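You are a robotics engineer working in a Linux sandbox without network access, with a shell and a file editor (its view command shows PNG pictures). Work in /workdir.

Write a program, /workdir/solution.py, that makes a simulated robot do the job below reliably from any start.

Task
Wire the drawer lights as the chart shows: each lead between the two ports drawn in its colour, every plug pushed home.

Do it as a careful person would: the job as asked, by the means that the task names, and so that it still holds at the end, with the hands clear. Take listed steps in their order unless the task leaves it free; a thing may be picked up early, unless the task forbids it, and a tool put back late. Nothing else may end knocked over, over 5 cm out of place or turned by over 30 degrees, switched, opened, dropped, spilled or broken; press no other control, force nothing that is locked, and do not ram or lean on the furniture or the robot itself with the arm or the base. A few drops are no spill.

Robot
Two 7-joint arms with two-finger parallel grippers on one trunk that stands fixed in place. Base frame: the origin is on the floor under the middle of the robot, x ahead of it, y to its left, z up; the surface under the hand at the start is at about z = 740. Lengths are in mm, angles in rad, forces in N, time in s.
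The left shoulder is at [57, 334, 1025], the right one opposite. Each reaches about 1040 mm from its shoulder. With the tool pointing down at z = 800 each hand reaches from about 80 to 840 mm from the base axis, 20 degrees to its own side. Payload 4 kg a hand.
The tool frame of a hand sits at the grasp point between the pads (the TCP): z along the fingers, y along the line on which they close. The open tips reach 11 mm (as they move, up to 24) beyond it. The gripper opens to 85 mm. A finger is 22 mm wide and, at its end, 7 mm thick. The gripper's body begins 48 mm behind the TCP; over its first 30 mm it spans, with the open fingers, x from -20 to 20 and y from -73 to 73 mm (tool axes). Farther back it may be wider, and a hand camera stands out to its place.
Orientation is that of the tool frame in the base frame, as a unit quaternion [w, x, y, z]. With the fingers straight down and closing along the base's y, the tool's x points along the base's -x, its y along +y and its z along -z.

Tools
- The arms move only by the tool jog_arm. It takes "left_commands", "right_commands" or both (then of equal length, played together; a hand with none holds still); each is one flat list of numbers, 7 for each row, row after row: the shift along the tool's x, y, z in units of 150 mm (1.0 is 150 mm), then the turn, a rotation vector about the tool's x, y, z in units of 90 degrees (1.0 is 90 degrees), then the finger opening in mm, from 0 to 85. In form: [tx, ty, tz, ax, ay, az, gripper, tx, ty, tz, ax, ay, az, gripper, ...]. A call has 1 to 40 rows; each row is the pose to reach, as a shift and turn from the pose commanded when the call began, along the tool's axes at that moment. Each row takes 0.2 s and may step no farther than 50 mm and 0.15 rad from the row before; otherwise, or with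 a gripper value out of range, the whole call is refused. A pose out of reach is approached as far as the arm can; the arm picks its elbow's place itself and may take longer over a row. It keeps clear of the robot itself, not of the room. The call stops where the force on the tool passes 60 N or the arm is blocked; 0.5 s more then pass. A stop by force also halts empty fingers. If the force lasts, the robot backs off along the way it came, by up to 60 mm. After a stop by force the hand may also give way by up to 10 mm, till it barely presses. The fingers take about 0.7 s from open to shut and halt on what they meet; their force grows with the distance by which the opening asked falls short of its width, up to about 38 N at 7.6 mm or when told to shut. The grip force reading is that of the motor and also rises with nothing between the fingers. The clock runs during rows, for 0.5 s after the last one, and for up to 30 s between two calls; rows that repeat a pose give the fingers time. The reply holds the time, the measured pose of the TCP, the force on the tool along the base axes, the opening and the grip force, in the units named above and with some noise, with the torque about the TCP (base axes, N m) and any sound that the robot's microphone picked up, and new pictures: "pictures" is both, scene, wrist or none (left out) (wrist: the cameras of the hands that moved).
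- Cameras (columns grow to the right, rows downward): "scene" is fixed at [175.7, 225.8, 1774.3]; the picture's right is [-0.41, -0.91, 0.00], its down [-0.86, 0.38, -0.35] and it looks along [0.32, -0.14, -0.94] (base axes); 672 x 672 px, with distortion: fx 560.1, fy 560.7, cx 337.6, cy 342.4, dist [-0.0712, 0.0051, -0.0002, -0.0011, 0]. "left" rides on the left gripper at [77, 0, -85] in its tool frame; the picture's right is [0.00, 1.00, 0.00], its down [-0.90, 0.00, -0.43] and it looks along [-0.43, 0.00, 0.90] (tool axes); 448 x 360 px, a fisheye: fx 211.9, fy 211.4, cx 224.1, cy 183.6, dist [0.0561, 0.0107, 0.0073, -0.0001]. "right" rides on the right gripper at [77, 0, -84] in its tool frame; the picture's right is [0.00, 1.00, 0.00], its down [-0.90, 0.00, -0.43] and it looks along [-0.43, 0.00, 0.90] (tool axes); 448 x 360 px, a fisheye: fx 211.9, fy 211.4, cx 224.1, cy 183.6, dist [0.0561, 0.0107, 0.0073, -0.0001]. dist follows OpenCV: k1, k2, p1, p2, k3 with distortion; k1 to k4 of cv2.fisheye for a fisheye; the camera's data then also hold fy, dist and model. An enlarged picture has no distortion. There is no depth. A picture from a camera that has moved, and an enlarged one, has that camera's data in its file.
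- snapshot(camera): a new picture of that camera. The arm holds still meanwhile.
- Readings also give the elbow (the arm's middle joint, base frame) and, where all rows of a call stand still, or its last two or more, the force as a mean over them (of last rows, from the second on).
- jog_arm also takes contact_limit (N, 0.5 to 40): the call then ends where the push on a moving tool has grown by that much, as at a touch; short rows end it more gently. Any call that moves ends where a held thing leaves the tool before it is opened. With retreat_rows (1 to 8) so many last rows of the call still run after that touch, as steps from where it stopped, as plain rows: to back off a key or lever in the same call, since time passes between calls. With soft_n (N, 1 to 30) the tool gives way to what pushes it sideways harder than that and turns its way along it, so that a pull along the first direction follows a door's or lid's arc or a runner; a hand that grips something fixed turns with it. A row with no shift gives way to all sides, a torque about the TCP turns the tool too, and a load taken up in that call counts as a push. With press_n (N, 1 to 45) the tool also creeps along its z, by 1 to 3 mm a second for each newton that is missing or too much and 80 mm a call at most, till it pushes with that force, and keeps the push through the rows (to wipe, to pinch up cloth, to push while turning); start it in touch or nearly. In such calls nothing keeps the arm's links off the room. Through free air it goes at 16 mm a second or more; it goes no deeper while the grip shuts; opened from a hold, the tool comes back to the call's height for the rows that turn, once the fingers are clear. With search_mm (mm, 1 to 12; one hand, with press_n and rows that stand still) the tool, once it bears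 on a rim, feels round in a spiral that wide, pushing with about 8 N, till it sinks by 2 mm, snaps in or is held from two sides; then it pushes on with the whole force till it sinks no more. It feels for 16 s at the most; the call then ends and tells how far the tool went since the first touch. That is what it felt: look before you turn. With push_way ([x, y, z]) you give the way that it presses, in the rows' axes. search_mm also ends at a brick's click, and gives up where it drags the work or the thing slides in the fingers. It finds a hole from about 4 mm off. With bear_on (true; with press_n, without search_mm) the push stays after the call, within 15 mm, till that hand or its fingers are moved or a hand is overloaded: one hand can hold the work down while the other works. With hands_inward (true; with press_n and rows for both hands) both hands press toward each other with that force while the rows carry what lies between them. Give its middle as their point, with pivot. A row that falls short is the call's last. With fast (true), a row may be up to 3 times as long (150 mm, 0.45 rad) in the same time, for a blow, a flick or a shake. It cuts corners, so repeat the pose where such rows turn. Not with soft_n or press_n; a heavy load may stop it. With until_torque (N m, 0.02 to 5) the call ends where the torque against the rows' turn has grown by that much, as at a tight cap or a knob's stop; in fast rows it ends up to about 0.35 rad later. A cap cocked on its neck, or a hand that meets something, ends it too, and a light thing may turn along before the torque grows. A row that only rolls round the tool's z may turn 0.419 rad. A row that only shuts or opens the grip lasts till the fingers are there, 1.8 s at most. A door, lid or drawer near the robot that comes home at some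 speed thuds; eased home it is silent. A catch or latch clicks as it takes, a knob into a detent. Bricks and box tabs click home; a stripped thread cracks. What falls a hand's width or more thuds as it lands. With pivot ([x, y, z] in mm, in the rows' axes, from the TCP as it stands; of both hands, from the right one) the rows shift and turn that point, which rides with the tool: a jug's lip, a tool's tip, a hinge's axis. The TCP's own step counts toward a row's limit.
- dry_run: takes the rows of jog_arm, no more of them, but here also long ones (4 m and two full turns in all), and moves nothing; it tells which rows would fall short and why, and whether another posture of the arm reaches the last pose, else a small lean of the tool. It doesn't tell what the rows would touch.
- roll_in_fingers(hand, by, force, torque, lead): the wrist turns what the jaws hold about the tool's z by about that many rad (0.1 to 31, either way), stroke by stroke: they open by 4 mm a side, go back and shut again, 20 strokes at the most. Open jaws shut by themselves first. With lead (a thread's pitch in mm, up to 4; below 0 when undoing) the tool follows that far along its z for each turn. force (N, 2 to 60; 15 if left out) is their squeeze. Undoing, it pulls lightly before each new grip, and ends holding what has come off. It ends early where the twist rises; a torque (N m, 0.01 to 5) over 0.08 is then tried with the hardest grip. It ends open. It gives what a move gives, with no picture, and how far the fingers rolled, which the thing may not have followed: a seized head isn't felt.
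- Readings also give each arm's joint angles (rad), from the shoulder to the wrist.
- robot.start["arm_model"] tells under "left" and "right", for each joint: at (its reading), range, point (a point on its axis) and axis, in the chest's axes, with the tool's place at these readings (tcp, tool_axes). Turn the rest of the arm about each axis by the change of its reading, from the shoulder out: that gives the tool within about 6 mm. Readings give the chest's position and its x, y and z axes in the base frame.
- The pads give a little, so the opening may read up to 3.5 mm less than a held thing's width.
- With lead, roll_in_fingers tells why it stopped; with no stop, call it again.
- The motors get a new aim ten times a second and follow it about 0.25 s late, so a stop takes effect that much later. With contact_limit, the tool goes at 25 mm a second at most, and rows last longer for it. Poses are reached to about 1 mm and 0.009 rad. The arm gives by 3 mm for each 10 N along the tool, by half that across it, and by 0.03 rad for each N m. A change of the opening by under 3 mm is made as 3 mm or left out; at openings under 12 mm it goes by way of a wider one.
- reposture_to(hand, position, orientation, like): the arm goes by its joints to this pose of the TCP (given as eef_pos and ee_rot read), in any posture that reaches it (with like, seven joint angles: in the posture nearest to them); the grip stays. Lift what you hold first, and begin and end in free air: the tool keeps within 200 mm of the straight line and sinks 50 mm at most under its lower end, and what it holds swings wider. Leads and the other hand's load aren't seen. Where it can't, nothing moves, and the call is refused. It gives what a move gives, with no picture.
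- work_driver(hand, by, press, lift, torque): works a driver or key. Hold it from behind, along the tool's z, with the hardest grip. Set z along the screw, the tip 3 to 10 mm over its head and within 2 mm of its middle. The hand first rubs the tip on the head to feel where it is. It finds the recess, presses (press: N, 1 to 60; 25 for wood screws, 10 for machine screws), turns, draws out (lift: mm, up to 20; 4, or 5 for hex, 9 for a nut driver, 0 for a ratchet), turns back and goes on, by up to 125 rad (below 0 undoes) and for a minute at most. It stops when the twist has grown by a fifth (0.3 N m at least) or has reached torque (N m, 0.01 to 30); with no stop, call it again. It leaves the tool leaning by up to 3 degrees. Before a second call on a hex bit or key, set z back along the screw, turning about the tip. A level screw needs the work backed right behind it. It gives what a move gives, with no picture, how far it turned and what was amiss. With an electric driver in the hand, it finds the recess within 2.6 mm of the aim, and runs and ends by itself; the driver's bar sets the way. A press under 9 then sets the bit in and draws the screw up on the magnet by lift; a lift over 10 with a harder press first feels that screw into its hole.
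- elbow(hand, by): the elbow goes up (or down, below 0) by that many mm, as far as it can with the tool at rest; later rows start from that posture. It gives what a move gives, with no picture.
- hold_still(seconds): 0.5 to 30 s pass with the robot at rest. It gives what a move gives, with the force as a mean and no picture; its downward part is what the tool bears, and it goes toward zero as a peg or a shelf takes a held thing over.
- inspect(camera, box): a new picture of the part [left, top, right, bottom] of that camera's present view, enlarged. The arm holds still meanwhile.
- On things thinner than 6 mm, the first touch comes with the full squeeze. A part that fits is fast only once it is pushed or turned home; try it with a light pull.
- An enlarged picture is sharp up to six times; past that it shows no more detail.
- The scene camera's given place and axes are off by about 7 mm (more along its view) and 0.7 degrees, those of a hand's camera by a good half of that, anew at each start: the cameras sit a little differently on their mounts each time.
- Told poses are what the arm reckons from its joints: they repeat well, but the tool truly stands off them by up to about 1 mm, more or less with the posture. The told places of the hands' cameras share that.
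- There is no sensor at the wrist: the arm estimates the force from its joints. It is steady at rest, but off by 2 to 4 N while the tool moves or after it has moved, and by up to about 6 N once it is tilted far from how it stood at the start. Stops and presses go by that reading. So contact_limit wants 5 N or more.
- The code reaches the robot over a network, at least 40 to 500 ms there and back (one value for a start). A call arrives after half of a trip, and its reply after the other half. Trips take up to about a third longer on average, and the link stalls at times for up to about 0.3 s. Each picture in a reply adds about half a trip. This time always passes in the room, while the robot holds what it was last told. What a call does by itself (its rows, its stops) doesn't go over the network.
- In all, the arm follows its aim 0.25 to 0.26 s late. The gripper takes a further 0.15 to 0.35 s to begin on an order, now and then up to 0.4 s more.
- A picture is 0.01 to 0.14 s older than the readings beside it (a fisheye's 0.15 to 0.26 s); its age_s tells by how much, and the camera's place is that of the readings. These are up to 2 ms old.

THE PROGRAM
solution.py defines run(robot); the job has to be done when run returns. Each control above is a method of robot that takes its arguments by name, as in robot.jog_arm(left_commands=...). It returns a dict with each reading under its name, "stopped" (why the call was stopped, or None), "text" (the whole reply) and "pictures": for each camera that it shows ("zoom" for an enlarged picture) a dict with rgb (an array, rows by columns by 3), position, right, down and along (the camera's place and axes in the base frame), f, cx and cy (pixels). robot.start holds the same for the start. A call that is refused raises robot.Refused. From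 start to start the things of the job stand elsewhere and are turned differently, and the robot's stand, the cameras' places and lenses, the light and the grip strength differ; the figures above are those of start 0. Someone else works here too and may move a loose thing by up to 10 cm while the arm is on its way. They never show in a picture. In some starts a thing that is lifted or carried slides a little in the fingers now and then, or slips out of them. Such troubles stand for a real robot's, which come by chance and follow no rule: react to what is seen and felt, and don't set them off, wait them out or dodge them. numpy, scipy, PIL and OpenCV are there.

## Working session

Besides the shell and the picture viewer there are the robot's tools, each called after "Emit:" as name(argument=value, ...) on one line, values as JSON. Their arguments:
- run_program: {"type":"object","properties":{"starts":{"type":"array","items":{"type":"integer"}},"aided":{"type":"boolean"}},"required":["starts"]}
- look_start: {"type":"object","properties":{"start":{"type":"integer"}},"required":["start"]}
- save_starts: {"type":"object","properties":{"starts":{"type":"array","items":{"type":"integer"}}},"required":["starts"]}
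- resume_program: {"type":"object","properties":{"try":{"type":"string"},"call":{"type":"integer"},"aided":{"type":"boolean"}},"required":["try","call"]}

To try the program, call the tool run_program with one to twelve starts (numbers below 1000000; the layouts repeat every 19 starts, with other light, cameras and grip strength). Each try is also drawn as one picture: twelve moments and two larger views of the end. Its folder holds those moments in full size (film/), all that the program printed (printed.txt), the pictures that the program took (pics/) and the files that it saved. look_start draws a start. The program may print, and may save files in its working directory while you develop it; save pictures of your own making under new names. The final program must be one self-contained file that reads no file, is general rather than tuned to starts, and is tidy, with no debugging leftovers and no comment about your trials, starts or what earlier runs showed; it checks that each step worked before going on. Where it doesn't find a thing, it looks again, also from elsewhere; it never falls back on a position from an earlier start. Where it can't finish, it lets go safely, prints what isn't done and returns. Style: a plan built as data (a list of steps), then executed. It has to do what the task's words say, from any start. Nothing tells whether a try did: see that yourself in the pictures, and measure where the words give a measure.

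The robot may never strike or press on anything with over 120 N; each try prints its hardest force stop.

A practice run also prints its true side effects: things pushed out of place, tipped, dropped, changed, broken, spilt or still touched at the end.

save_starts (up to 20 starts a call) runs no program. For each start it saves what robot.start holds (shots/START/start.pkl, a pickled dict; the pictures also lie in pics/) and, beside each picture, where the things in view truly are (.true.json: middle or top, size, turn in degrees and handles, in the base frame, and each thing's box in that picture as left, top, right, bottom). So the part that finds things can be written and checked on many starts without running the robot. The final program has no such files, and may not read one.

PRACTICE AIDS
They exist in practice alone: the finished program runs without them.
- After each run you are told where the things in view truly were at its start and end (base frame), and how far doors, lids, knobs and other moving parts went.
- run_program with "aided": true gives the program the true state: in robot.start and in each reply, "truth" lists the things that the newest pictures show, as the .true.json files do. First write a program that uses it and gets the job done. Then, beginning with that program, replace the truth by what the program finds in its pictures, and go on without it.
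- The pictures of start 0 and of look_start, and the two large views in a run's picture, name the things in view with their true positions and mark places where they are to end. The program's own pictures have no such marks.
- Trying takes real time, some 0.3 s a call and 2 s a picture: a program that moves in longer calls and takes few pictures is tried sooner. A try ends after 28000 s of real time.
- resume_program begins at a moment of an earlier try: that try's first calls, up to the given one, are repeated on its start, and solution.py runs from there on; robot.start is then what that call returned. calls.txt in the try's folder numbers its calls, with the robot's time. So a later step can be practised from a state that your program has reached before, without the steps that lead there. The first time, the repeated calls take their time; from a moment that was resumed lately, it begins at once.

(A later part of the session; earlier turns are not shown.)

```bash
cd /workdir; cat src/f_hand.py
```

```text
# ---------------------------------------------------------------- handling one plug

FINGERTIP = 24.0          # how far the nearly shut fingers reach beyond the TCP
FINGERTIPS = np.array([0.0, 0.0, FINGERTIP])
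NARROW = 20.0             # the opening with which the fingers go round a plug
EMPTY = 0.7               # shut fingers that read less than this hold nothing
GRIP_BACK = 3.0           # the fingers take the barrel this far behind its middle
LIFT = 80.0               # heights of the TCP over the table: at which a picked plug is measured,
CARRY = 130.0             # at which it passes over the wired leads,
LANDING = 320.0           # at which the other plug of its lead stands on the table,
HOIST = 450.0             # and at which the whole lead hangs clear
SNAG = 12.0               # a pull that shows that a lead is caught
PIN = PIN_TIP - BARREL
GIVE = 0.55               # mm by which the arm gives for each N of a push
PUSHES = ((14.0, -5.0), (20.0, 1.2), (27.0, 1.5), (34.0, 3.0), (42.0, 3.0))    # force, least depth of the pin for it
AIMS = ((0.0, 1.0), (0.0, 2.8), (0.0, -0.8), (1.5, 1.5), (-1.5, 1.5), (0.0, 4.5))    # left of and over the hole

Grasp = namedtuple("Grasp", "arm yaw pitch roll")    # roll: the lean that the hand needs at the port


def grasp_pose(plug, grasp, table, clearance=1.3):
    """The pose that takes a plug from above, the fingertips this far over the table."""
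    pose = Pose(None, grasp.yaw + wrap(2.0 * (plug.yaw - grasp.yaw)) / 2.0, grasp.pitch)
    corner = 11.0 * np.sin(np.radians(abs(grasp.pitch)))
    tip_z = max(table + clearance + corner, plug.at[2] - 6.0)
    spot = plug.at - GRIP_BACK * heading(plug.yaw)
    return pose.putting(FINGERTIPS, np.array([spot[0], spot[1], tip_z]))


def measure_loose(grasp, guess, rail):
    """Look at a loose plug from above, from two places.  Returns it and a map of its surroundings."""
    arm = grasp.arm
    above = grasp_pose(guess, grasp, rail.table).shifted(100.0 * UP)
    sides = [above.shifted(way * heading(guess.yaw + 90.0)) for way in (55.0, -55.0)]
    arm.travel(min(sides, key=lambda pose: arm.overreach(pose) + 0.01 * abs(pose.at[1] - arm.shoulder[1] / 2.0)),
               grip=NARROW)
    first = arm.look_at(guess.at, 62.0)
    flat = TableMap(first, rail, guess.at, guess.yaw, 70, 70)
    found = [plug for plug, _ in find_plugs(flat, guess.colour, 0.8)
             if np.linalg.norm(plug.at - guess.at) < 25.0 and abs(wrap(plug.yaw - guess.yaw)) < 35.0]
    if not found:
        raise Trouble(f"no {guess.colour} plug lies where it was seen")
    plug = min(found, key=lambda plug: np.linalg.norm(plug.at - guess.at))
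    plug, quality = fit_plug(plug, [first], [0.02, 0.02, 20.0, 0.02, 10.0])
    print('  first', plug.at.round(1), round(plug.yaw, 1), round(quality, 2), 'guess', guess.at.round(), round(guess.yaw))  # dev
    if quality < 0.4:
        raise Trouble(f"the {guess.colour} plug does not lie as it seemed")
    arm.move(grasp_pose(plug, grasp, rail.table).shifted(52.0 * UP))
    second = arm.look_at(plug.at, 36.0)
    plug, quality = fit_plug(plug, [first, second], [0.02, 0.02, 0.1, 0.02, 0.2])
    print('  plug', plug.at.round(1), round(plug.yaw, 1), round(rise_of(plug.axis), 1), round(quality, 2), np.round(flat.clutter(plug)), 'over table', round(plug.at[2] - rail.table - BARREL_RADIUS, 1))  # dev
    if plug.at[2] - rail.table - BARREL_RADIUS < 2.2 and abs(rise_of(plug.axis)) < 3.5:
        resting = Plug(plug.colour, np.array([*plug.at[:2], rail.table + BARREL_RADIUS]), heading(plug.yaw))
        plug, quality = fit_plug(resting, [second], [0.02, 0.02, 1000.0, 0.02, 1000.0])
    if quality < 0.45 or not -2.0 < plug.at[2] - rail.table - BARREL_RADIUS < 35.0:
        raise Trouble(f"the {guess.colour} plug could not be measured")
    return plug, TableMap(first, rail, plug.at, plug.yaw, 70, 70)


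def landing_place(flat, plug, rail):
    """How far ahead of their grip the fingers should come down, to comb a cable off the barrel."""
    ahead, aside = flat.near(plug)
    cables = flat.cables_round(plug)

    def cost(shift):
        under = np.abs(ahead + GRIP_BACK - shift) < 13.0
        cramped = rail.cramps(plug.at + (shift + 12.0 * (shift < 0.0) - GRIP_BACK) * plug.axis, plug.yaw)
        return (3.0 * cables[under & (aside < 10.0)].sum() + cables[under & (aside < 19.0)].sum()
                + 0.5 * abs(shift) + 30.0 * (shift < 0.0) + 1000.0 * cramped)

    return min(np.arange(-45.0, 40.0, 3.0), key=cost)


def pick(grasp, guess, rail):
    """Take a plug from the table and lift it.  Returns the plug in the frame of the tool."""
    arm = grasp.arm
    plug, flat = measure_loose(grasp, guess, rail)
    over, beside = flat.clutter(plug)
    pose = grasp_pose(plug, grasp, rail.table, 1.3 if beside < 12.0 else 4.3)
    forward = heading(plug.yaw)
    shift = landing_place(flat, plug, rail) if over > 8.0 or beside > 150.0 else 0.0
    print('  grasp z', pose.at[2].round(1), 'shift', shift)  # dev
    landing = pose.shifted(shift * forward)
    arm.settle(landing.shifted(44.0 * UP), FINGERTIPS)
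    arm.move(landing.shifted(16.0 * UP), step=5.0, contact_limit=9.0)
    arm.move(landing, step=3.0, contact_limit=9.0)
    if shift:
        arm.move(*([pose.shifted(12.0 * forward)] if shift < 0.0 else []), pose, step=4.0, contact_limit=9.0)
    held = plug.into(arm.pose)
    opening = arm.set_grip(0.0)
    print('  opening', opening, 'held', held.at.round(1), held.axis.round(3), (arm.pose.at - pose.at).round(1))  # dev
    if not grips_barrel(arm):
        arm.set_grip(NARROW + 4.0)
        raise Trouble(f"the fingers shut to {opening:.0f} mm, not on the {plug.colour} plug alone")
    held = Plug(plug.colour, held.at * [1.0, 0.0, 1.0], unit(held.axis * [1.0, 0.0, 1.0]))
    back = pose.shifted(2.0 * UP - (15.0 if over > 8.0 or rail.before(plug.tip) < 45.0 else 0.0) * forward)
    arm.move(back, back.at_height(rail.table + LIFT), step=5.0, contact_limit=SNAG)
    return measure_held(arm, held, arm.look_at(held.out_of(arm.pose).at, 36.0))


def grips_barrel(arm):
    return abs(arm.reading("opening") - 2.0 * BARREL_RADIUS) < 1.8


def pinch_cable(grasp, hold, rail):
    """Take a cable where it runs over the table.  Seen along its length, its height does not matter."""
    arm = grasp.arm
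    arm.travel(grasp_pose(hold, grasp, rail.table).shifted(70.0 * UP), grip=NARROW - 2.0)
    flat = TableMap(arm.look_at(hold.at, 45.0), rail, hold.at, hold.yaw, 20, 20)
    across = np.arange(-20.0, 21.0)
    covered = ndimage.uniform_filter1d(flat.shares[hold.colour][12:29].mean(axis=0), 3) - 0.01 * np.abs(across)
    if covered.max() < 0.25:
        raise Trouble(f"no {hold.colour} cable runs where it was seen")
    hold = hold._replace(at=hold.at + across[covered.argmax()] * heading(hold.yaw + 90.0))
    pose = grasp_pose(hold, grasp, rail.table, 0.8)
    arm.move(pose.shifted(50.0 * UP), pose.shifted(16.0 * UP), step=5.0, contact_limit=9.0)
    arm.feel_along([pose, pose], 9.0, step=3.0)
    print('  pinch', hold.at.round(), round(hold.yaw), across[covered.argmax()], (arm.pose.at - pose.at).round(1))  # dev
    if arm.set_grip(0.0) < EMPTY:
        raise Trouble(f"the fingers missed the {hold.colour} cable")
    print('  opening', arm.reading('opening'))  # dev


def measure_held(arm, held, view):
    """The plug in the frame of the tool, as this picture shows it."""
    plug, quality = fit_plug(held.out_of(arm.pose), [view], [0.3, 0.3, 4.0, 2.0, 10.0], flanks=False)
    now = plug.into(arm.pose)
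    print('  in hand', now.at.round(1), now.axis.round(3), 'tip', now.tip.round(1), round(quality, 2), arm.reading('opening'))  # dev
    if not grips_barrel(arm):
        raise Trouble(f"the {held.colour} plug has slipped out of the fingers")
    if quality < 0.3 or np.linalg.norm((now.tip - held.tip)[[0, 2]]) > 3.0:
        raise Trouble(f"the {held.colour} plug has shifted in the fingers")
    return now


def level_pose(held, yaw, roll):
    """The orientation in which the held plug lies level and points along yaw."""
    return Pose(None, yaw, float(np.degrees(np.arcsin(held.axis[2]))), roll)


def aim_at_port(arm, held, port, pose, rail):
    """Hold the plug before the port and look at both.  Returns the plug and the port as seen."""
    arm.move(pose.putting(held.tip, port - 12.0 * rail.inward), step=5.0, contact_limit=SNAG)
    view = arm.look_at(port - 25.0 * rail.inward, 42.0)
    held = measure_held(arm, held, view)
    grey = cv2.GaussianBlur(view.rgb.astype(np.float32).mean(axis=2), (0, 0), 0.8)
    hole = hole_middle(view, grey, port, rail.inward)
    print('  hole off', (hole - port).round(2), port_likeness(view, grey, hole[None], rail.inward).round(2))  # dev
    return held, hole if np.linalg.norm(hole - port) < 2.5 else port


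class Push:
    """A held plug that is pushed straight at a hole.  The arm's own give sets the force."""

    def __init__(self, arm, held, hole, pose, rail):
        self.arm, self.held, self.hole, self.pose, self.inward = arm, held, hole, pose, rail.inward
        arm.heard = ""

    @property
    def tip(self):
        return self.held.out_of(self.arm.pose).tip

    @property
    def depth(self):
        return (self.tip - self.hole) @ self.inward

    @property
    def snapped(self):
        return "snap" in self.arm.heard

    def pose_at(self, depth):
        return self.pose.putting(self.held.tip, self.hole + depth * self.inward)

    def go_to(self, depth, step):
        goal = self.pose_at(depth)
        self.arm.jog(self.arm.rows_through([goal], step) + [goal])

    def drive(self):
        """Push ever harder, as long as the pin is in its hole, till the plug snaps home.  Tells whether it did."""
        for force, least in PUSHES:
            if not self.snapped and self.depth > least:
                self.go_to(max(self.depth, 1.5) + GIVE * force, 2.0)
                print('  push', force, 'tip', (self.tip - self.hole).round(1), self.arm.reading('contact_force'), np.round(self.arm.pose[1:], 1), self.arm.heard, self.arm.reply['clock'])  # dev
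        return self.snapped

    def let_go(self):
        """Take the force off the plug, open the fingers and rise."""
        arm = self.arm
        self.go_to(self.depth, 4.0)
        print('  eased', (self.tip - self.hole).round(1), arm.reading('contact_force'))  # dev
        arm.set_grip(NARROW + 2.0)
        arm.move(arm.aim.shifted(-50.0 * arm.aim.axes[:, 2]), step=10.0, contact_limit=SNAG)


def insert(grasp, held, port, rail):
    """Bring the held plug down before its port, push it home and let it go.  The pin slides in best
    from a little above the hole's middle; if it sticks on the rim, it is aimed anew."""
    arm = grasp.arm
    for left, up in AIMS:
        held, hole = aim_at_port(arm, held, port, level_pose(held, rail.yaw, grasp.roll), rail)
        push = Push(arm, held, hole + left * rail.leftward + up * UP, level_pose(held, rail.yaw, grasp.roll), rail)
        arm.settle(push.pose_at(-3.0), held.tip, step=4.0, contact_limit=SNAG)
        if push.drive():
            return push.let_go()
        push.go_to(-6.0, 3.0)
    raise Trouble(f"the {held.colour} plug did not go into its port")


def gap_at_port(arm, colour, port, rail):
    """How far a picture shows the plug to stand out of its port; None if it shows no such plug."""
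    home = Plug(colour, port - BARREL * rail.inward, rail.inward)
    view = arm.look_at(home.at, 36.0)
    fits = [fit_plug(home._replace(at=home.at - out * rail.inward), [view], [0.02, 0.5, 30.0, 5.0, 30.0])
            for out in (0.0, 4.0)]
    plug, quality = max(fits, key=lambda fit: fit[1])
    print('  home?', colour, (plug.at - home.at).round(1), round(quality, 2))  # dev
    return (home.at - plug.at) @ rail.inward if quality > 0.45 else None


def push_again(arm, colour, port, gap, roll, rail):
    """Take a plug that stands in its port anew and push it.  Tells whether the fingers found it."""
    held = Plug(colour, np.array([-GRIP_BACK - 2.0, 0.0, FINGERTIP - 8.0]), np.array([-1.0, 0.0, 0.0]))
    push = Push(arm, held, port, Pose(None, rail.yaw, 0.0, roll), rail)
    pose = push.pose_at(PIN - gap)
    arm.travel(pose.shifted(-50.0 * pose.axes[:, 2]), grip=NARROW + 2.0)
    arm.move(pose, step=4.0, contact_limit=9.0)
    arm.set_grip(0.0)
    found = grips_barrel(arm)
    if found:
        push.drive()
    push.let_go()
    return found


def rise_clear(arm):
    """Open the fingers and lift them off the work.  Where a cable clings to them, open wide and give way to it."""
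    for opening in (NARROW + 4.0, 85.0, 40.0, 85.0):
        arm.set_grip(opening)
        if arm.feel_along([arm.aim.at_height(TABLE_Z + 240.0)], 9.0):
            return
        pull = np.array(arm.reading("contact_force")) * [1.0, 1.0, 0.0]
        arm.feel_along([arm.aim.shifted(25.0 * unit(pull + 0.5 * heading(0.0)))], 9.0)


def lay_down(arm, way, rail):
    """Take what the fingers hold along a way, as far as it follows easily.  Lower it there and let it go."""
    arm.feel_along(way, SNAG)
    arm.feel_along([Pose(arm.aim.at, arm.aim.yaw).at_height(rail.table + FINGERTIP + 16.0)], 9.0)
    arm.feel_along([arm.aim.at_height(rail.table + FINGERTIP + 4.0)], 6.0, step=4.0)
    print('  laid down', arm.pose.at.round(), round(arm.pose.yaw), 'meant', way[-1].at.round())  # dev
    rise_clear(arm)
```

```bash
cd /workdir; cat src/g_moves.py
```

```text
# ---------------------------------------------------------------- choosing a move

LEASH = 290.0             # a plug may lie this far from the port in which its lead is plugged
HANG = 70.0               # the free plug of a hoisted lead hangs this far behind the held one
# A lead that is let down comes to lie in a U.  Points of it: ahead of and beside the held plug, and their weight.
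U_SHAPE = np.array([(0, 0, 1.5), (0, 55, 1.5), (-70, 0, 0.4), (-70, 55, 0.4), (-140, 0, 0.3), (-140, 50, 0.3),
                    (-200, 25, 0.3)])
USUAL_TIP = np.array([-PIN_TIP - GRIP_BACK, 0.0, FINGERTIP - 4.0])    # of a held plug, in the frame of the tool

# A move takes a plug, or a place on its cable, along a way: to the port of that number, or else to a clear place.
Move = namedtuple("Move", "cost target by_cable grasp way number")


def pose_at_port(arm, tip, pitch, port, rail):
    """The most upright pose in which the arm puts that point of its tool into the port, or None."""
    poses = (Pose(None, rail.yaw, pitch, -arm.side * roll).putting(tip, port + PIN * rail.inward)
             for roll in (0.0, 8.0, 16.0, 24.0))
    return next((pose for pose in poses if not arm.overreach(pose)), None)


class Planner:
    """Finds the moves for one lead.  A lead that is loose at both ends is hoisted clear of the others
    and let down from above, so that it always comes to lie on top and never hooks into them."""

    def __init__(self, scene, colour):
        self.scene, self.rail, self.colour = scene, scene.rail, colour
        self.anchors = self.rail.anchors_of(colour)
        self.covers = [other for other in scene.order if other != colour
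                       and (self.rail.anchors_of(other) or scene.order.index(other) < scene.order.index(colour))]
        others = [points for name, points in scene.cables.items() if name != colour]
        others += [np.tile(plug.at, (100, 1)) for plug in scene.loose if plug.colour != colour]
        counts = np.histogram2d(*self.cells(np.vstack(others)), bins=(np.arange(120), np.arange(400)))[0]
        self.crowd = 2.0 * ndimage.gaussian_filter(counts, 4.0)    # about 1 on a single cable

    def cells(self, points):
        return np.array([self.rail.before(points) + 100.0, self.rail.along(points) + 1000.0]) / 5.0

    def crowding(self, points):
        return 10.0 * ndimage.map_coordinates(self.crowd, self.cells(points) - 0.5, order=1)

    def plug_cost(self, points):
        """How bad these places are for a plug that is to be taken again."""
        rail = self.rail
        failed = sum(np.linalg.norm(points - plug.at, axis=-1) < 50.0 for plug in self.scene.failures)
        return (40.0 * rail.covered(points, self.covers) + 12.0 * rail.covered(points, self.covers, 30.0)
                + rail.outside(points, 55.0) + 8.0 * failed)

    def takers(self, numbers):
        """The arms that reach one of these ports."""
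        return [arm for arm in self.scene.arms
                if any(pose_at_port(arm, USUAL_TIP, 0.0, self.rail.ports[n].at, self.rail) for n in numbers)]

    def reach_cost(self, arms, spot):
        pose = Pose(spot).at_height(self.rail.table + FINGERTIP)
        return min((0.5 * arm.overreach(pose) for arm in arms), default=0.0)

    def high(self, arm, pose, height=HOIST):
        return arm.leaning(pose.at_height(self.rail.table + height))

    def hoist(self, arm, pose):
        """The way up from a pose, till the lead hangs clear of the table and of the rail."""
        rail = self.rail
        drawn = pose.shifted(-max(0.0, 130.0 - rail.before(pose.at)) * rail.inward)
        return [pose.at_height(max(pose.at[2], rail.table + CARRY)), self.high(arm, drawn)]

    def landings(self, arm, number):
        """Poses from which to let a lead down on its way to a port, so that its other plug lands on bare table
        toward the second port.  Gives the best with a wide and with a narrow landing, each with its cost."""
        rail, port = self.rail, self.rail.ports[number].at
        second, = (n for n in rail.numbers_of(self.colour) if n != number)
        takers, way = self.takers([second]), np.sign(number - second)
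        for asides in (range(130, 241, 15), range(40, 130, 15)):
            options = []
            for before, aside in itertools.product(range(130, 281, 15), asides):
                spot = rail.place(before, rail.along(port) + way * aside, BARREL_RADIUS)
                over = self.high(arm, Pose(spot + HANG * rail.inward, rail.yaw))
                if 210.0 < np.hypot(before, aside) < LEASH:
                    options.append((self.crowding(spot[None])[0] + self.plug_cost(spot) + 0.06 * abs(aside - 170.0)
                                    + 0.15 * np.hypot(over.pitch, over.roll) + arm.overreach(over)
                                    + self.reach_cost(takers, spot), over))
            yield min(options, key=lambda option: option[0])

    def berths(self, arm, side, turns):
        """Poses in which to lay a hoisted lead down where it is in no other's way: the best for each turn, with its
        cost.  Side tells whether its other plug lies to the left."""
        rail = self.rail
        spots, takers = rail.grid(80, 290), self.takers(rail.numbers_of(self.colour))
        reach = np.array([self.reach_cost(takers, spot) + 2.0 * self.reach_cost([arm], spot)
                          + 0.5 * arm.overreach(self.high(arm, Pose(spot))) for spot in spots])
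        for turn in turns:
            yaw = rail.yaw + turn
            lead = spots[:, None] + U_SHAPE[:, :2] @ np.array([heading(yaw), side * heading(yaw + 90.0)])
            cost = (reach + self.crowding(lead) @ U_SHAPE[:, 2] + self.plug_cost(lead[:, :2]).sum(axis=1)
                    + rail.outside(lead, 15.0).sum(axis=1) + 0.1 * abs(turn)
                    + 0.02 * np.abs(rail.along(spots) - np.mean(rail.span_of(self.colour))))
            yield cost.min(), Pose(spots[cost.argmin()], yaw)

    def clear_spot(self, arm):
        """A place on bare table for the free plug of a lead that is plugged in, and its cost."""
        rail, spots = self.rail, self.rail.grid(110, 280)
        free = [n for n in rail.numbers_of(self.colour) if n not in rail.wired]
        way, takers = np.sign(np.mean(rail.span_of(self.colour)) - rail.along(self.anchors[0])), self.takers(free)
        cost = (self.crowding(spots) + self.plug_cost(spots)
                + 0.5 * np.maximum(np.linalg.norm(spots - self.anchors[0], axis=1) - LEASH + 25.0, 0.0)
                + 0.08 * np.abs(way * rail.along(spots - self.anchors[0]) - 150.0)
                + [self.reach_cost(takers, spot) + self.reach_cost([arm], spot) for spot in spots])
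        return cost.min(), Pose(spots[cost.argmin()], rail.yaw + 60.0 * way)

    def ways_aside(self, arm, start, side=0.0, turns=(0.0, 45.0, -45.0)):
        """Ways from a pose to a clear place for what is held there, each with its cost."""
        rail = self.rail
        if self.anchors:
            back = start.shifted(-max(0.0, 70.0 - rail.before(start.at)) * rail.inward)
            cost, spot = self.clear_spot(arm)
            yield cost, [back] + [pose.at_height(rail.table + CARRY) for pose in (back, spot)]
            return
        for cost, berth in self.berths(arm, side, turns):
            yield cost, [*self.hoist(arm, start), self.high(arm, berth), berth.at_height(rail.table + LIFT)]

    def grasps(self, target, turns=(0.0, 360.0, -360.0), pitches=(0.0, 6.0, 12.0, -6.0, -12.0)):
        """The grasps that reach something on the table, each with its cost and pose."""
        for arm, pitch, turn in itertools.product(self.scene.arms, pitches, turns):
            grasp = Grasp(arm, target.yaw + turn, pitch, 0.0)
            low = grasp_pose(target, grasp, self.rail.table)
            if abs(grasp.yaw) < 215.0 and not arm.overreach(low) and arm.overreach(low.shifted(100.0 * UP)) < 15.0:
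                twist = max(abs(grasp.yaw) - 70.0, 0.0)
                yield 0.8 * abs(pitch) + 0.1 * twist - 0.005 * arm.side * low.at[1], grasp, low

    def side_of(self, plug):
        """1 if the rest of its lead lies to the left of a plug, else -1."""
        others = [other.at for other in self.scene.loose
                  if other.colour == self.colour and 15.0 < np.linalg.norm(other.at - plug.at) < 120.0]
        rest = np.vstack([plug.at, *(others or [self.scene.cables[self.colour]])]) - plug.at
        return 1.0 if np.mean(rest[np.linalg.norm(rest, axis=1) < 200.0] @ heading(plug.yaw + 90.0)) > 0.0 else -1.0

    def wirings(self, plug):
        """The moves that take a plug to a free port of its colour, if possible without crossing its lead."""
        rail, numbers = self.rail, self.rail.numbers_of(self.colour)
        landings = functools.cache(lambda arm, number: list(self.landings(arm, number)))
        for number, (cost, grasp, low) in itertools.product(set(numbers) - rail.wired, self.grasps(plug)):
            arm = grasp.arm
            end = pose_at_port(arm, plug.into(low).tip, grasp.pitch, rail.ports[number].at, rail)
            if end is None:
                continue
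            cost += 0.3 * abs(end.roll) - 0.005 * arm.side * end.at[1]
            grasp = grasp._replace(roll=end.roll)
            arrival = end.shifted(-35.0 * rail.inward).at_height(rail.table + CARRY)
            if self.anchors:
                yield Move(cost, plug, False, grasp, [low.at_height(rail.table + CARRY), arrival], number)
                continue
            cost += 60.0 * ((self.side_of(plug) > 0.0) == (number == numbers[0]))
            for extra, over in landings(arm, number):
                way = [*self.hoist(arm, low), over, self.high(arm, over, LANDING), arrival]
                yield Move(cost + extra, plug, False, grasp, way, number)

    def removals(self, plug):
        """The moves that take a plug to a clear place."""
        for arm in self.scene.arms:
            for cost, grasp, low in [option for option in self.grasps(plug) if option[1].arm is arm][:2]:
                for extra, way in self.ways_aside(arm, low, self.side_of(plug), np.arange(-135.0, 136.0, 45.0)):
                    yield Move(cost + extra, plug, False, grasp, way, None)

    def pinches(self, flat, plugs):
        """The moves that draw the lead by its cable to a clear place.  The cable is taken near a free end."""
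        rail = self.rail
        tails = [plug.at + TAIL_END * plug.axis for plug in plugs]

        def hindrance(hold):
            ahead, aside = flat.near(hold)
            under = (np.abs(ahead + GRIP_BACK) < 13.0) & (aside < 18.0)
            others = sum(share[under & ((aside > 5.0) | (colour != self.colour))].sum()
                         for colour, share in flat.shares.items())
            return (0.3 * others + 0.3 * min((np.linalg.norm(hold.at - tail) for tail in tails), default=0.0)
                    + sum(0.5 * max(150.0 - np.linalg.norm(hold.at - anchor), 0.0) for anchor in self.anchors)
                    + 30.0 * self.scene.failed_at(hold) + 200.0 * rail.cramps(hold.at, hold.yaw))

        for hold in sorted(flat.cable_places(self.colour), key=hindrance)[:3]:
            for cost, grasp, low in self.grasps(hold, (0.0, 180.0, -180.0, -360.0), (0.0, 12.0, -12.0)):
                for extra, way in self.ways_aside(grasp.arm, low, turns=[0.0]):
                    way = [pose._replace(yaw=low.yaw) for pose in way]
                    yield Move(hindrance(hold) + cost + extra, hold, True, grasp, way, None)

    def choose(self, wiring):
        """The best move that an arm can make: to a port if that is wanted, else to a clear place by
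        the plug, else by the cable."""
        scene, rail = self.scene, self.rail
        plugs, flat = scene.find(self.colour)
        doubts = [(plug, 25.0 * scene.failed_at(plug) + 40.0 * min(over, 20.0) / 20.0 + 0.1 * min(beside, 200.0))
                  for plug, (over, beside) in zip(plugs, map(flat.clutter, plugs))
                  if scene.failed_at(plug) < 2 and not rail.cramps(plug.at - GRIP_BACK * plug.axis, plug.yaw)]

        def by_plug(moves):
            return (move._replace(cost=move.cost + doubt) for plug, doubt in doubts for move in moves(plug))

        for moves in [by_plug(self.wirings)] * wiring + [by_plug(self.removals), self.pinches(flat, plugs)]:
            for move in sorted(moves, key=lambda move: move.cost)[:12]:
                arm = scene.use(move.grasp.arm)
                down = move.way[-1].at_height(rail.table + PORT_HEIGHT + FINGERTIP)
                if arm.can_reach(*arm.route(grasp_pose(move.target, move.grasp, rail.table)), *move.way, down):
                    return move
        raise Trouble(f"the {self.colour} lead cannot be taken")
```

```bash
cd /workdir; cat src/h_job.py
```

```text
# ---------------------------------------------------------------- the scene

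class Scene:
    """The arms and what they have seen."""

    def __init__(self, robot):
        self.left, self.right = self.arms = [Arm(robot, "left"), Arm(robot, "right")]
        self.Refused = robot.Refused
        self.rail = None
        self.holes = {}           # arm name: the ports that this arm's camera saw
        self.order = []           # the leads, in the order in which they are wired
        self.loose = []           # the loose plugs, as last seen
        self.cables = {colour: np.zeros((0, 3)) for colour in COLOURS}    # points that each lead covers
        self.failures = []        # plugs and places on cables that could not be taken
        self.doubtful = set()     # ports at which a push was broken off
        self.in_hand = None       # the colour of the lead that was taken last

    def use(self, arm):
        """Get the other arm out of the way."""
        for other in self.arms:
            if other is not arm:
                other.park()
        return arm

    def arm_for(self, along):
        return self.use(self.left if along > 0.0 else self.right)

    def ready_arms(self):
        for arm in self.arms:
            arm.travel(arm.home)
        for arm in self.arms:
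            arm.take_working_posture()

    def clear_hands(self):
        for arm in self.arms:
            arm.park()

    def calibrate(self, arm, stride):
        """Find the ports with this arm's camera, and the table's height with its fingertips."""
        sightings = survey_rail(self.use(arm), stride)
        self.rail = rail = Rail(calibrate(arm, *sightings))
        flat = self.look_over(arm.side * 150.0)
        covered = cv2.GaussianBlur(np.max(list(flat.shares.values()), axis=0), (0, 0), 15.0)
        cost = (covered + (rail.before(flat.points) < 45.0) + ~flat.seen
                + 1e-4 * np.linalg.norm(flat.points - rail.place(60.0, arm.side * 150.0, 0.0), axis=-1))
        spot = Pose(flat.points[np.unravel_index(cost.argmin(), cost.shape)], rail.yaw)
        arm.travel(spot.at_height(rail.table + FINGERTIP + 18.0), grip=0.0)
        if arm.feel_along([spot.at_height(rail.table + FINGERTIP - 10.0)], 6.0, step=1.5):
            raise Trouble("the table was not felt")
        table = arm.pose.at[2] - FINGERTIP
        arm.move(spot.at_height(table + 120.0), grip=NARROW)
        print(arm.name, 'table seen', self.rail.table.round(1), 'felt', table.round(1), arm.mount.round(2))  # dev
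        if abs(table - rail.table) > 5.0:
            raise Trouble("the fingers met something other than the table")
        self.holes[arm.name] = calibrate(arm, *sightings, table + PORT_HEIGHT)
        print(arm.name, 'mount', arm.mount.round(2), np.array(sorted(self.holes[arm.name], key=lambda p: -p[1])).round(1).T)  # dev

    def read_chart(self):
        """Join the ports that the two cameras saw and give each the colour that the chart shows."""
        seen = []
        for name, hole in sorted(((name, hole) for name, holes in self.holes.items() for hole in holes),
                                 key=lambda sighting: -sighting[1][1]):
            if not seen or any(np.linalg.norm(hole - other) > 10.0 for other in seen[-1].values()):
                seen.append({})
            seen[-1][name] = hole
        holes = [np.mean(list(places.values()), axis=0) for places in seen]
        self.rail = rail = Rail(holes)
        middle = (rail.along(holes[0]) + rail.along(holes[-1])) / 2.0
        for shift, distance in ((0, 450), (-90, 430), (90, 430), (0, 520), (-170, 480), (170, 480)):
            arm = self.arm_for(middle + shift - 120.0)
            chart = rail.place(-200.0, middle + shift, 130.0)
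            arm.travel(arm.facing(chart, distance, Pose(None, rail.yaw, 35.0), dip=-8.0), grip=85.0)
            order = chart_order(arm.zoom_ahead(-120, -154, 120, 86))
            print('chart', len(holes), order)  # dev
            if len(order) == len(holes):
                rail.ports = [Port(*port) for port in zip(holes, order, seen)]
                return
        raise Trouble(f"no chart with {len(holes)} ports was found")

    def plugs_on(self, flat, colour, least):
        """The plugs of a colour that a map shows on the table, each with its score."""
        wired = [flat.seeming_place(anchor - 20.0 * self.rail.inward) for anchor in self.rail.anchors_of(colour)]
        return [(plug, score) for plug, score in find_plugs(flat, colour, least)
                if flat.shows(plug.at) and self.rail.before(plug.at) > 20.0
                and all(np.linalg.norm(plug.at - place) > 25.0 for place in wired)]

    def look_over(self, along, before=125.0):
        """Map the table from above and bring what is known of the leads up to date."""
        arm, rail = self.arm_for(along), self.rail
        pose = Pose(rail.place(before, along, 245.0), rail.yaw)
        while arm.overreach(pose):
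            pose = pose.shifted(10.0 * unit((arm.home.at + [60.0, 0.0, 0.0] - pose.at) * [1.0, 1.0, 0.0]))
        arm.travel(pose, grip=NARROW)
        view = arm.zoom_ahead(-110, -184, 110, 36)
        flat = TableMap(view, rail, rail.place(175.0, along, BARREL_RADIUS), rail.yaw, 190, 200)
        self.loose = [plug for plug in self.loose if not flat.shows(plug.at)]
        for colour, known in self.cables.items():
            self.loose += [plug for plug, _ in self.plugs_on(flat, colour, 1.05)]
            covered = flat.points[::2, ::2][flat.shares[colour][::2, ::2] > 0.5]
            self.cables[colour] = np.vstack([known[~flat.holds(known)], covered])
        return flat

    def stations(self, shift=0.0):
        """Places along the rail from which the whole table is seen."""
        first, last = (self.rail.along(self.rail.ports[n].at) for n in (0, -1))
        return np.clip(np.linspace(first - 20.0, last + 20.0, 4) + shift, last - 100.0, first + 60.0)

    def map_leads(self):
        """See where the leads lie, and order them so that the fewest must be moved from under others."""
        rail = self.rail
        for along in self.stations():
            self.look_over(along)
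        colours = list(dict.fromkeys(port.colour for port in rail.ports))
        middle = rail.along(rail.origin)

        @functools.cache
        def removal(colour, earlier):
            return max((1.0 - 0.001 * abs(rail.along(plug.at) - middle) for plug in self.loose
                        if plug.colour == colour and rail.covered(plug.at, earlier)), default=0.0)

        self.order = min(itertools.permutations(colours),
                         key=lambda order: sum(removal(c, frozenset(order[:k])) for k, c in enumerate(order)))
        print('loose', [(p.colour, *p.at[:2].round().tolist(), round(p.yaw)) for p in self.loose], self.order)  # dev

    def expect(self, colour, points):
        """Note that a lead has been moved, and about where a loose plug of it now lies."""
        self.loose = [plug for plug in self.loose if plug.colour != colour]
        self.loose += [Plug(colour, np.array([*point[:2], self.rail.table]), self.rail.inward) for point in points]
        self.cables[colour] = np.zeros((0, 3))

    def failed_at(self, plug):
        return sum(other.colour == plug.colour and np.linalg.norm(other.at - plug.at) < 20.0
                   for other in self.failures)

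    def find(self, colour):
        """The loose plugs of a colour and a map that shows them.  They are looked for where they should be,
        then everywhere, from other places and less strictly.  If none shows, the best map of the cable is given."""
        rail, fullest = self.rail, None
        known = [rail.along(plug.at) for plug in self.loose if plug.colour == colour]
        tied = [rail.along(anchor) for anchor in rail.anchors_of(colour)]
        expected = np.mean(known or tied or [0.0])
        for shift, before, least in ((0.0, 125.0, 1.05), (90.0, 70.0, 0.85), (-90.0, 170.0, 0.85)):
            places = sorted(self.stations(shift), key=lambda along: abs(along - expected))
            for along in [expected + shift / 3.0] + [a for a in places if not tied or abs(a - tied[0]) < 400.0]:
                flat = self.look_over(along, before)
                found = self.plugs_on(flat, colour, 0.85)
                print(' find', colour, round(along), [(*p.at[:2].round().tolist(), round(p.yaw), round(s, 2), *np.round(flat.clutter(p)).tolist()) for p, s in found])  # dev
                if found and found[0][1] > least:
                    return [plug for plug, score in found[:3] if score > found[0][1] - 0.25], flat
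                fullest = max(fullest or flat, flat, key=lambda flat: flat.shares[colour].sum())
        return [], fullest


# ---------------------------------------------------------------- the steps

HOME_GAP = 1.8            # a plug that seems to stand out farther than this is not home


def look_at_port(scene, number):
    """How far the plug stands out of this port, seen from above it; None if no plug is seen there."""
    rail, port = scene.rail, scene.rail.ports[number]
    arm = scene.arm_for(rail.along(port.at))
    for aside in (0.0, 45.0 * arm.side):
        above = port.place_for(arm) - 70.0 * rail.inward + aside * rail.leftward + 160.0 * UP
        poses = [Pose(None, rail.yaw, pitch).putting(arm.camera_at, above) for pitch in (5.0, 15.0, 25.0)]
        arm.travel(min(poses, key=arm.overreach), grip=NARROW)
        gap = gap_at_port(arm, port.colour, port.place_for(arm), rail)
        if gap is not None:
            return gap
    return None


def check_port(scene, number):
    """See that a wired port holds its plug all the way home.  In doubt feel for it and push again."""
    rail, port = scene.rail, scene.rail.ports[number]
    if number not in rail.wired:
        raise Trouble("it has no plug yet")
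    for pushes in range(3):
        gap = look_at_port(scene, number)
        if (pushes > 0 if gap is None else gap < HOME_GAP):
            return
        arm = scene.arm_for(rail.along(port.at))
        lean = pose_at_port(arm, USUAL_TIP, 0.0, port.at, rail)
        roll = lean.roll if lean else -24.0 * arm.side
        if not push_again(arm, port.colour, port.place_for(arm), gap or 0.0, roll, rail):
            rail.wired.discard(number)
            raise Trouble(f"the {port.colour} plug has come out")
    raise Trouble(f"the {port.colour} plug does not go home")


def make_move(scene, move):
    rail, arm, colour = scene.rail, move.grasp.arm, move.target.colour
    print(' take', colour, 'cable' * move.by_cable, move.target.at.round(), arm.name, np.round(move.grasp[1:]), 'port', move.number, 'cost', round(move.cost), 'clock', arm.reply['clock'], [(*p.at.round().tolist(), *np.round(p[1:]).tolist()) for p in move.way[1:]])  # dev
    scene.in_hand = colour
    scene.failures.append(move.target)
    held = (pinch_cable if move.by_cable else pick)(move.grasp, move.target, rail)
    if move.number is None:
        put_aside(scene, arm, move.way)
        return
    port = rail.ports[move.number]
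    arm.move(*move.way, step=15.0, contact_limit=SNAG)
    if not grips_barrel(arm):
        raise Trouble(f"the {colour} plug has slipped out of the fingers")
    scene.expect(colour, [] if rail.anchors_of(colour) else [move.way[-2].at - HANG * rail.inward])
    scene.doubtful.add(move.number)
    insert(move.grasp, held, port.place_for(arm), rail)
    scene.doubtful.discard(move.number)
    scene.failures = []
    rail.wired.add(move.number)
    gap = gap_at_port(arm, colour, port.place_for(arm), rail)
    if gap is None or gap > HOME_GAP:
        check_port(scene, move.number)


def put_aside(scene, arm, way):
    lay_down(arm, way, scene.rail)
    scene.expect(scene.in_hand, [arm.aim.at])
    scene.look_over(scene.rail.along(arm.aim.at))


def clear_span(scene, colour):
    """Move the loose leads away whose plugs would end up under this one."""
    rail = scene.rail
    for _ in range(4):
        scene.look_over(np.mean(rail.span_of(colour)))
        under = [plug.colour for plug in scene.loose if plug.colour != colour and rail.covered(plug.at, [colour])
                 and not rail.anchors_of(plug.colour)]
        if not under:
            return
        make_move(scene, Planner(scene, under[0]).choose(wiring=False))
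    raise Trouble("leads are still in the way")


def plug_in(scene, colour, count):
    """Go on with a lead until so many of its plugs are home."""
    rail = scene.rail
    for number in scene.doubtful.intersection(rail.numbers_of(colour)):
        if look_at_port(scene, number) is not None:
            rail.wired.add(number)
            check_port(scene, number)
        scene.doubtful.discard(number)
    while len(rail.anchors_of(colour)) < count:
        move = Planner(scene, colour).choose(wiring=True)
        make_move(scene, move)
        if move.number is None:
            raise Trouble("the lead had to be moved to a better place first")


def recover(scene):
    """Lay down whatever is held and lift the hands off the work."""
    for arm in scene.arms:
        if scene.in_hand and arm.grip == 0.0 and arm.reading("opening") > EMPTY:
            ways = Planner(scene, scene.in_hand).ways_aside(arm, arm.pose)
            put_aside(scene, arm, min(ways, key=lambda option: option[0])[1])
        elif arm.aim.at[2] < TABLE_Z + 115.0:
            rise_clear(arm)


# ---------------------------------------------------------------- the plan

Step = namedtuple("Step", "what action arguments tries")


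def survey_plan(scene, attempt):
    stride = 110.0 - 25.0 * attempt
    return [Step("finding the ports with the left hand", Scene.calibrate, (scene.left, stride), 3),
            Step("finding the ports with the right hand", Scene.calibrate, (scene.right, stride), 3),
            Step("reading the chart", Scene.read_chart, (), 1),
            Step("finding the leads", Scene.map_leads, (), 2)]


def wiring_plan(scene):
    plan = []
    for colour in scene.order:
        if len(scene.rail.anchors_of(colour)) < 2:
            plan += [Step(f"making room for the {colour} lead", clear_span, (colour,), 3),
                     Step(f"the first {colour} plug", plug_in, (colour, 1), 10),
                     Step(f"the second {colour} plug", plug_in, (colour, 2), 10)]
    return plan + [Step(f"port {number + 1} from the left ({port.colour})", check_port, (number,), 2)
                   for number, port in enumerate(scene.rail.ports)]


def execute(scene, plan, skip_failed=False):
    """Run the steps in order, each until it works or its tries are used up.  Returns those not done."""
    undone = []
    for step in plan:
        print('STEP', step.what)  # dev
        for _ in range(step.tries * (skip_failed or not undone)):
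            try:
                step.action(scene, *step.arguments)
                break
            except (Trouble, scene.Refused) as trouble:
                print(f"{step.what}: {trouble}")
                with contextlib.suppress(Trouble, scene.Refused):
                    recover(scene)
        else:
            undone.append(step.what)
    return undone


def run(robot):
    scene = Scene(robot)
    execute(scene, [Step("readying the arms", Scene.ready_arms, (), 2)])
    for attempt in range(3):
        undone = execute(scene, survey_plan(scene, attempt))
        if not undone:
            break
    for _ in range(0 if undone else 3):
        undone = execute(scene, wiring_plan(scene), skip_failed=True)
        if not undone:
            break
    undone += execute(scene, [Step("clearing the hands", Scene.clear_hands, (), 3)])
    print("Not done: " + "; ".join(undone) if undone else "All leads are wired.")
```

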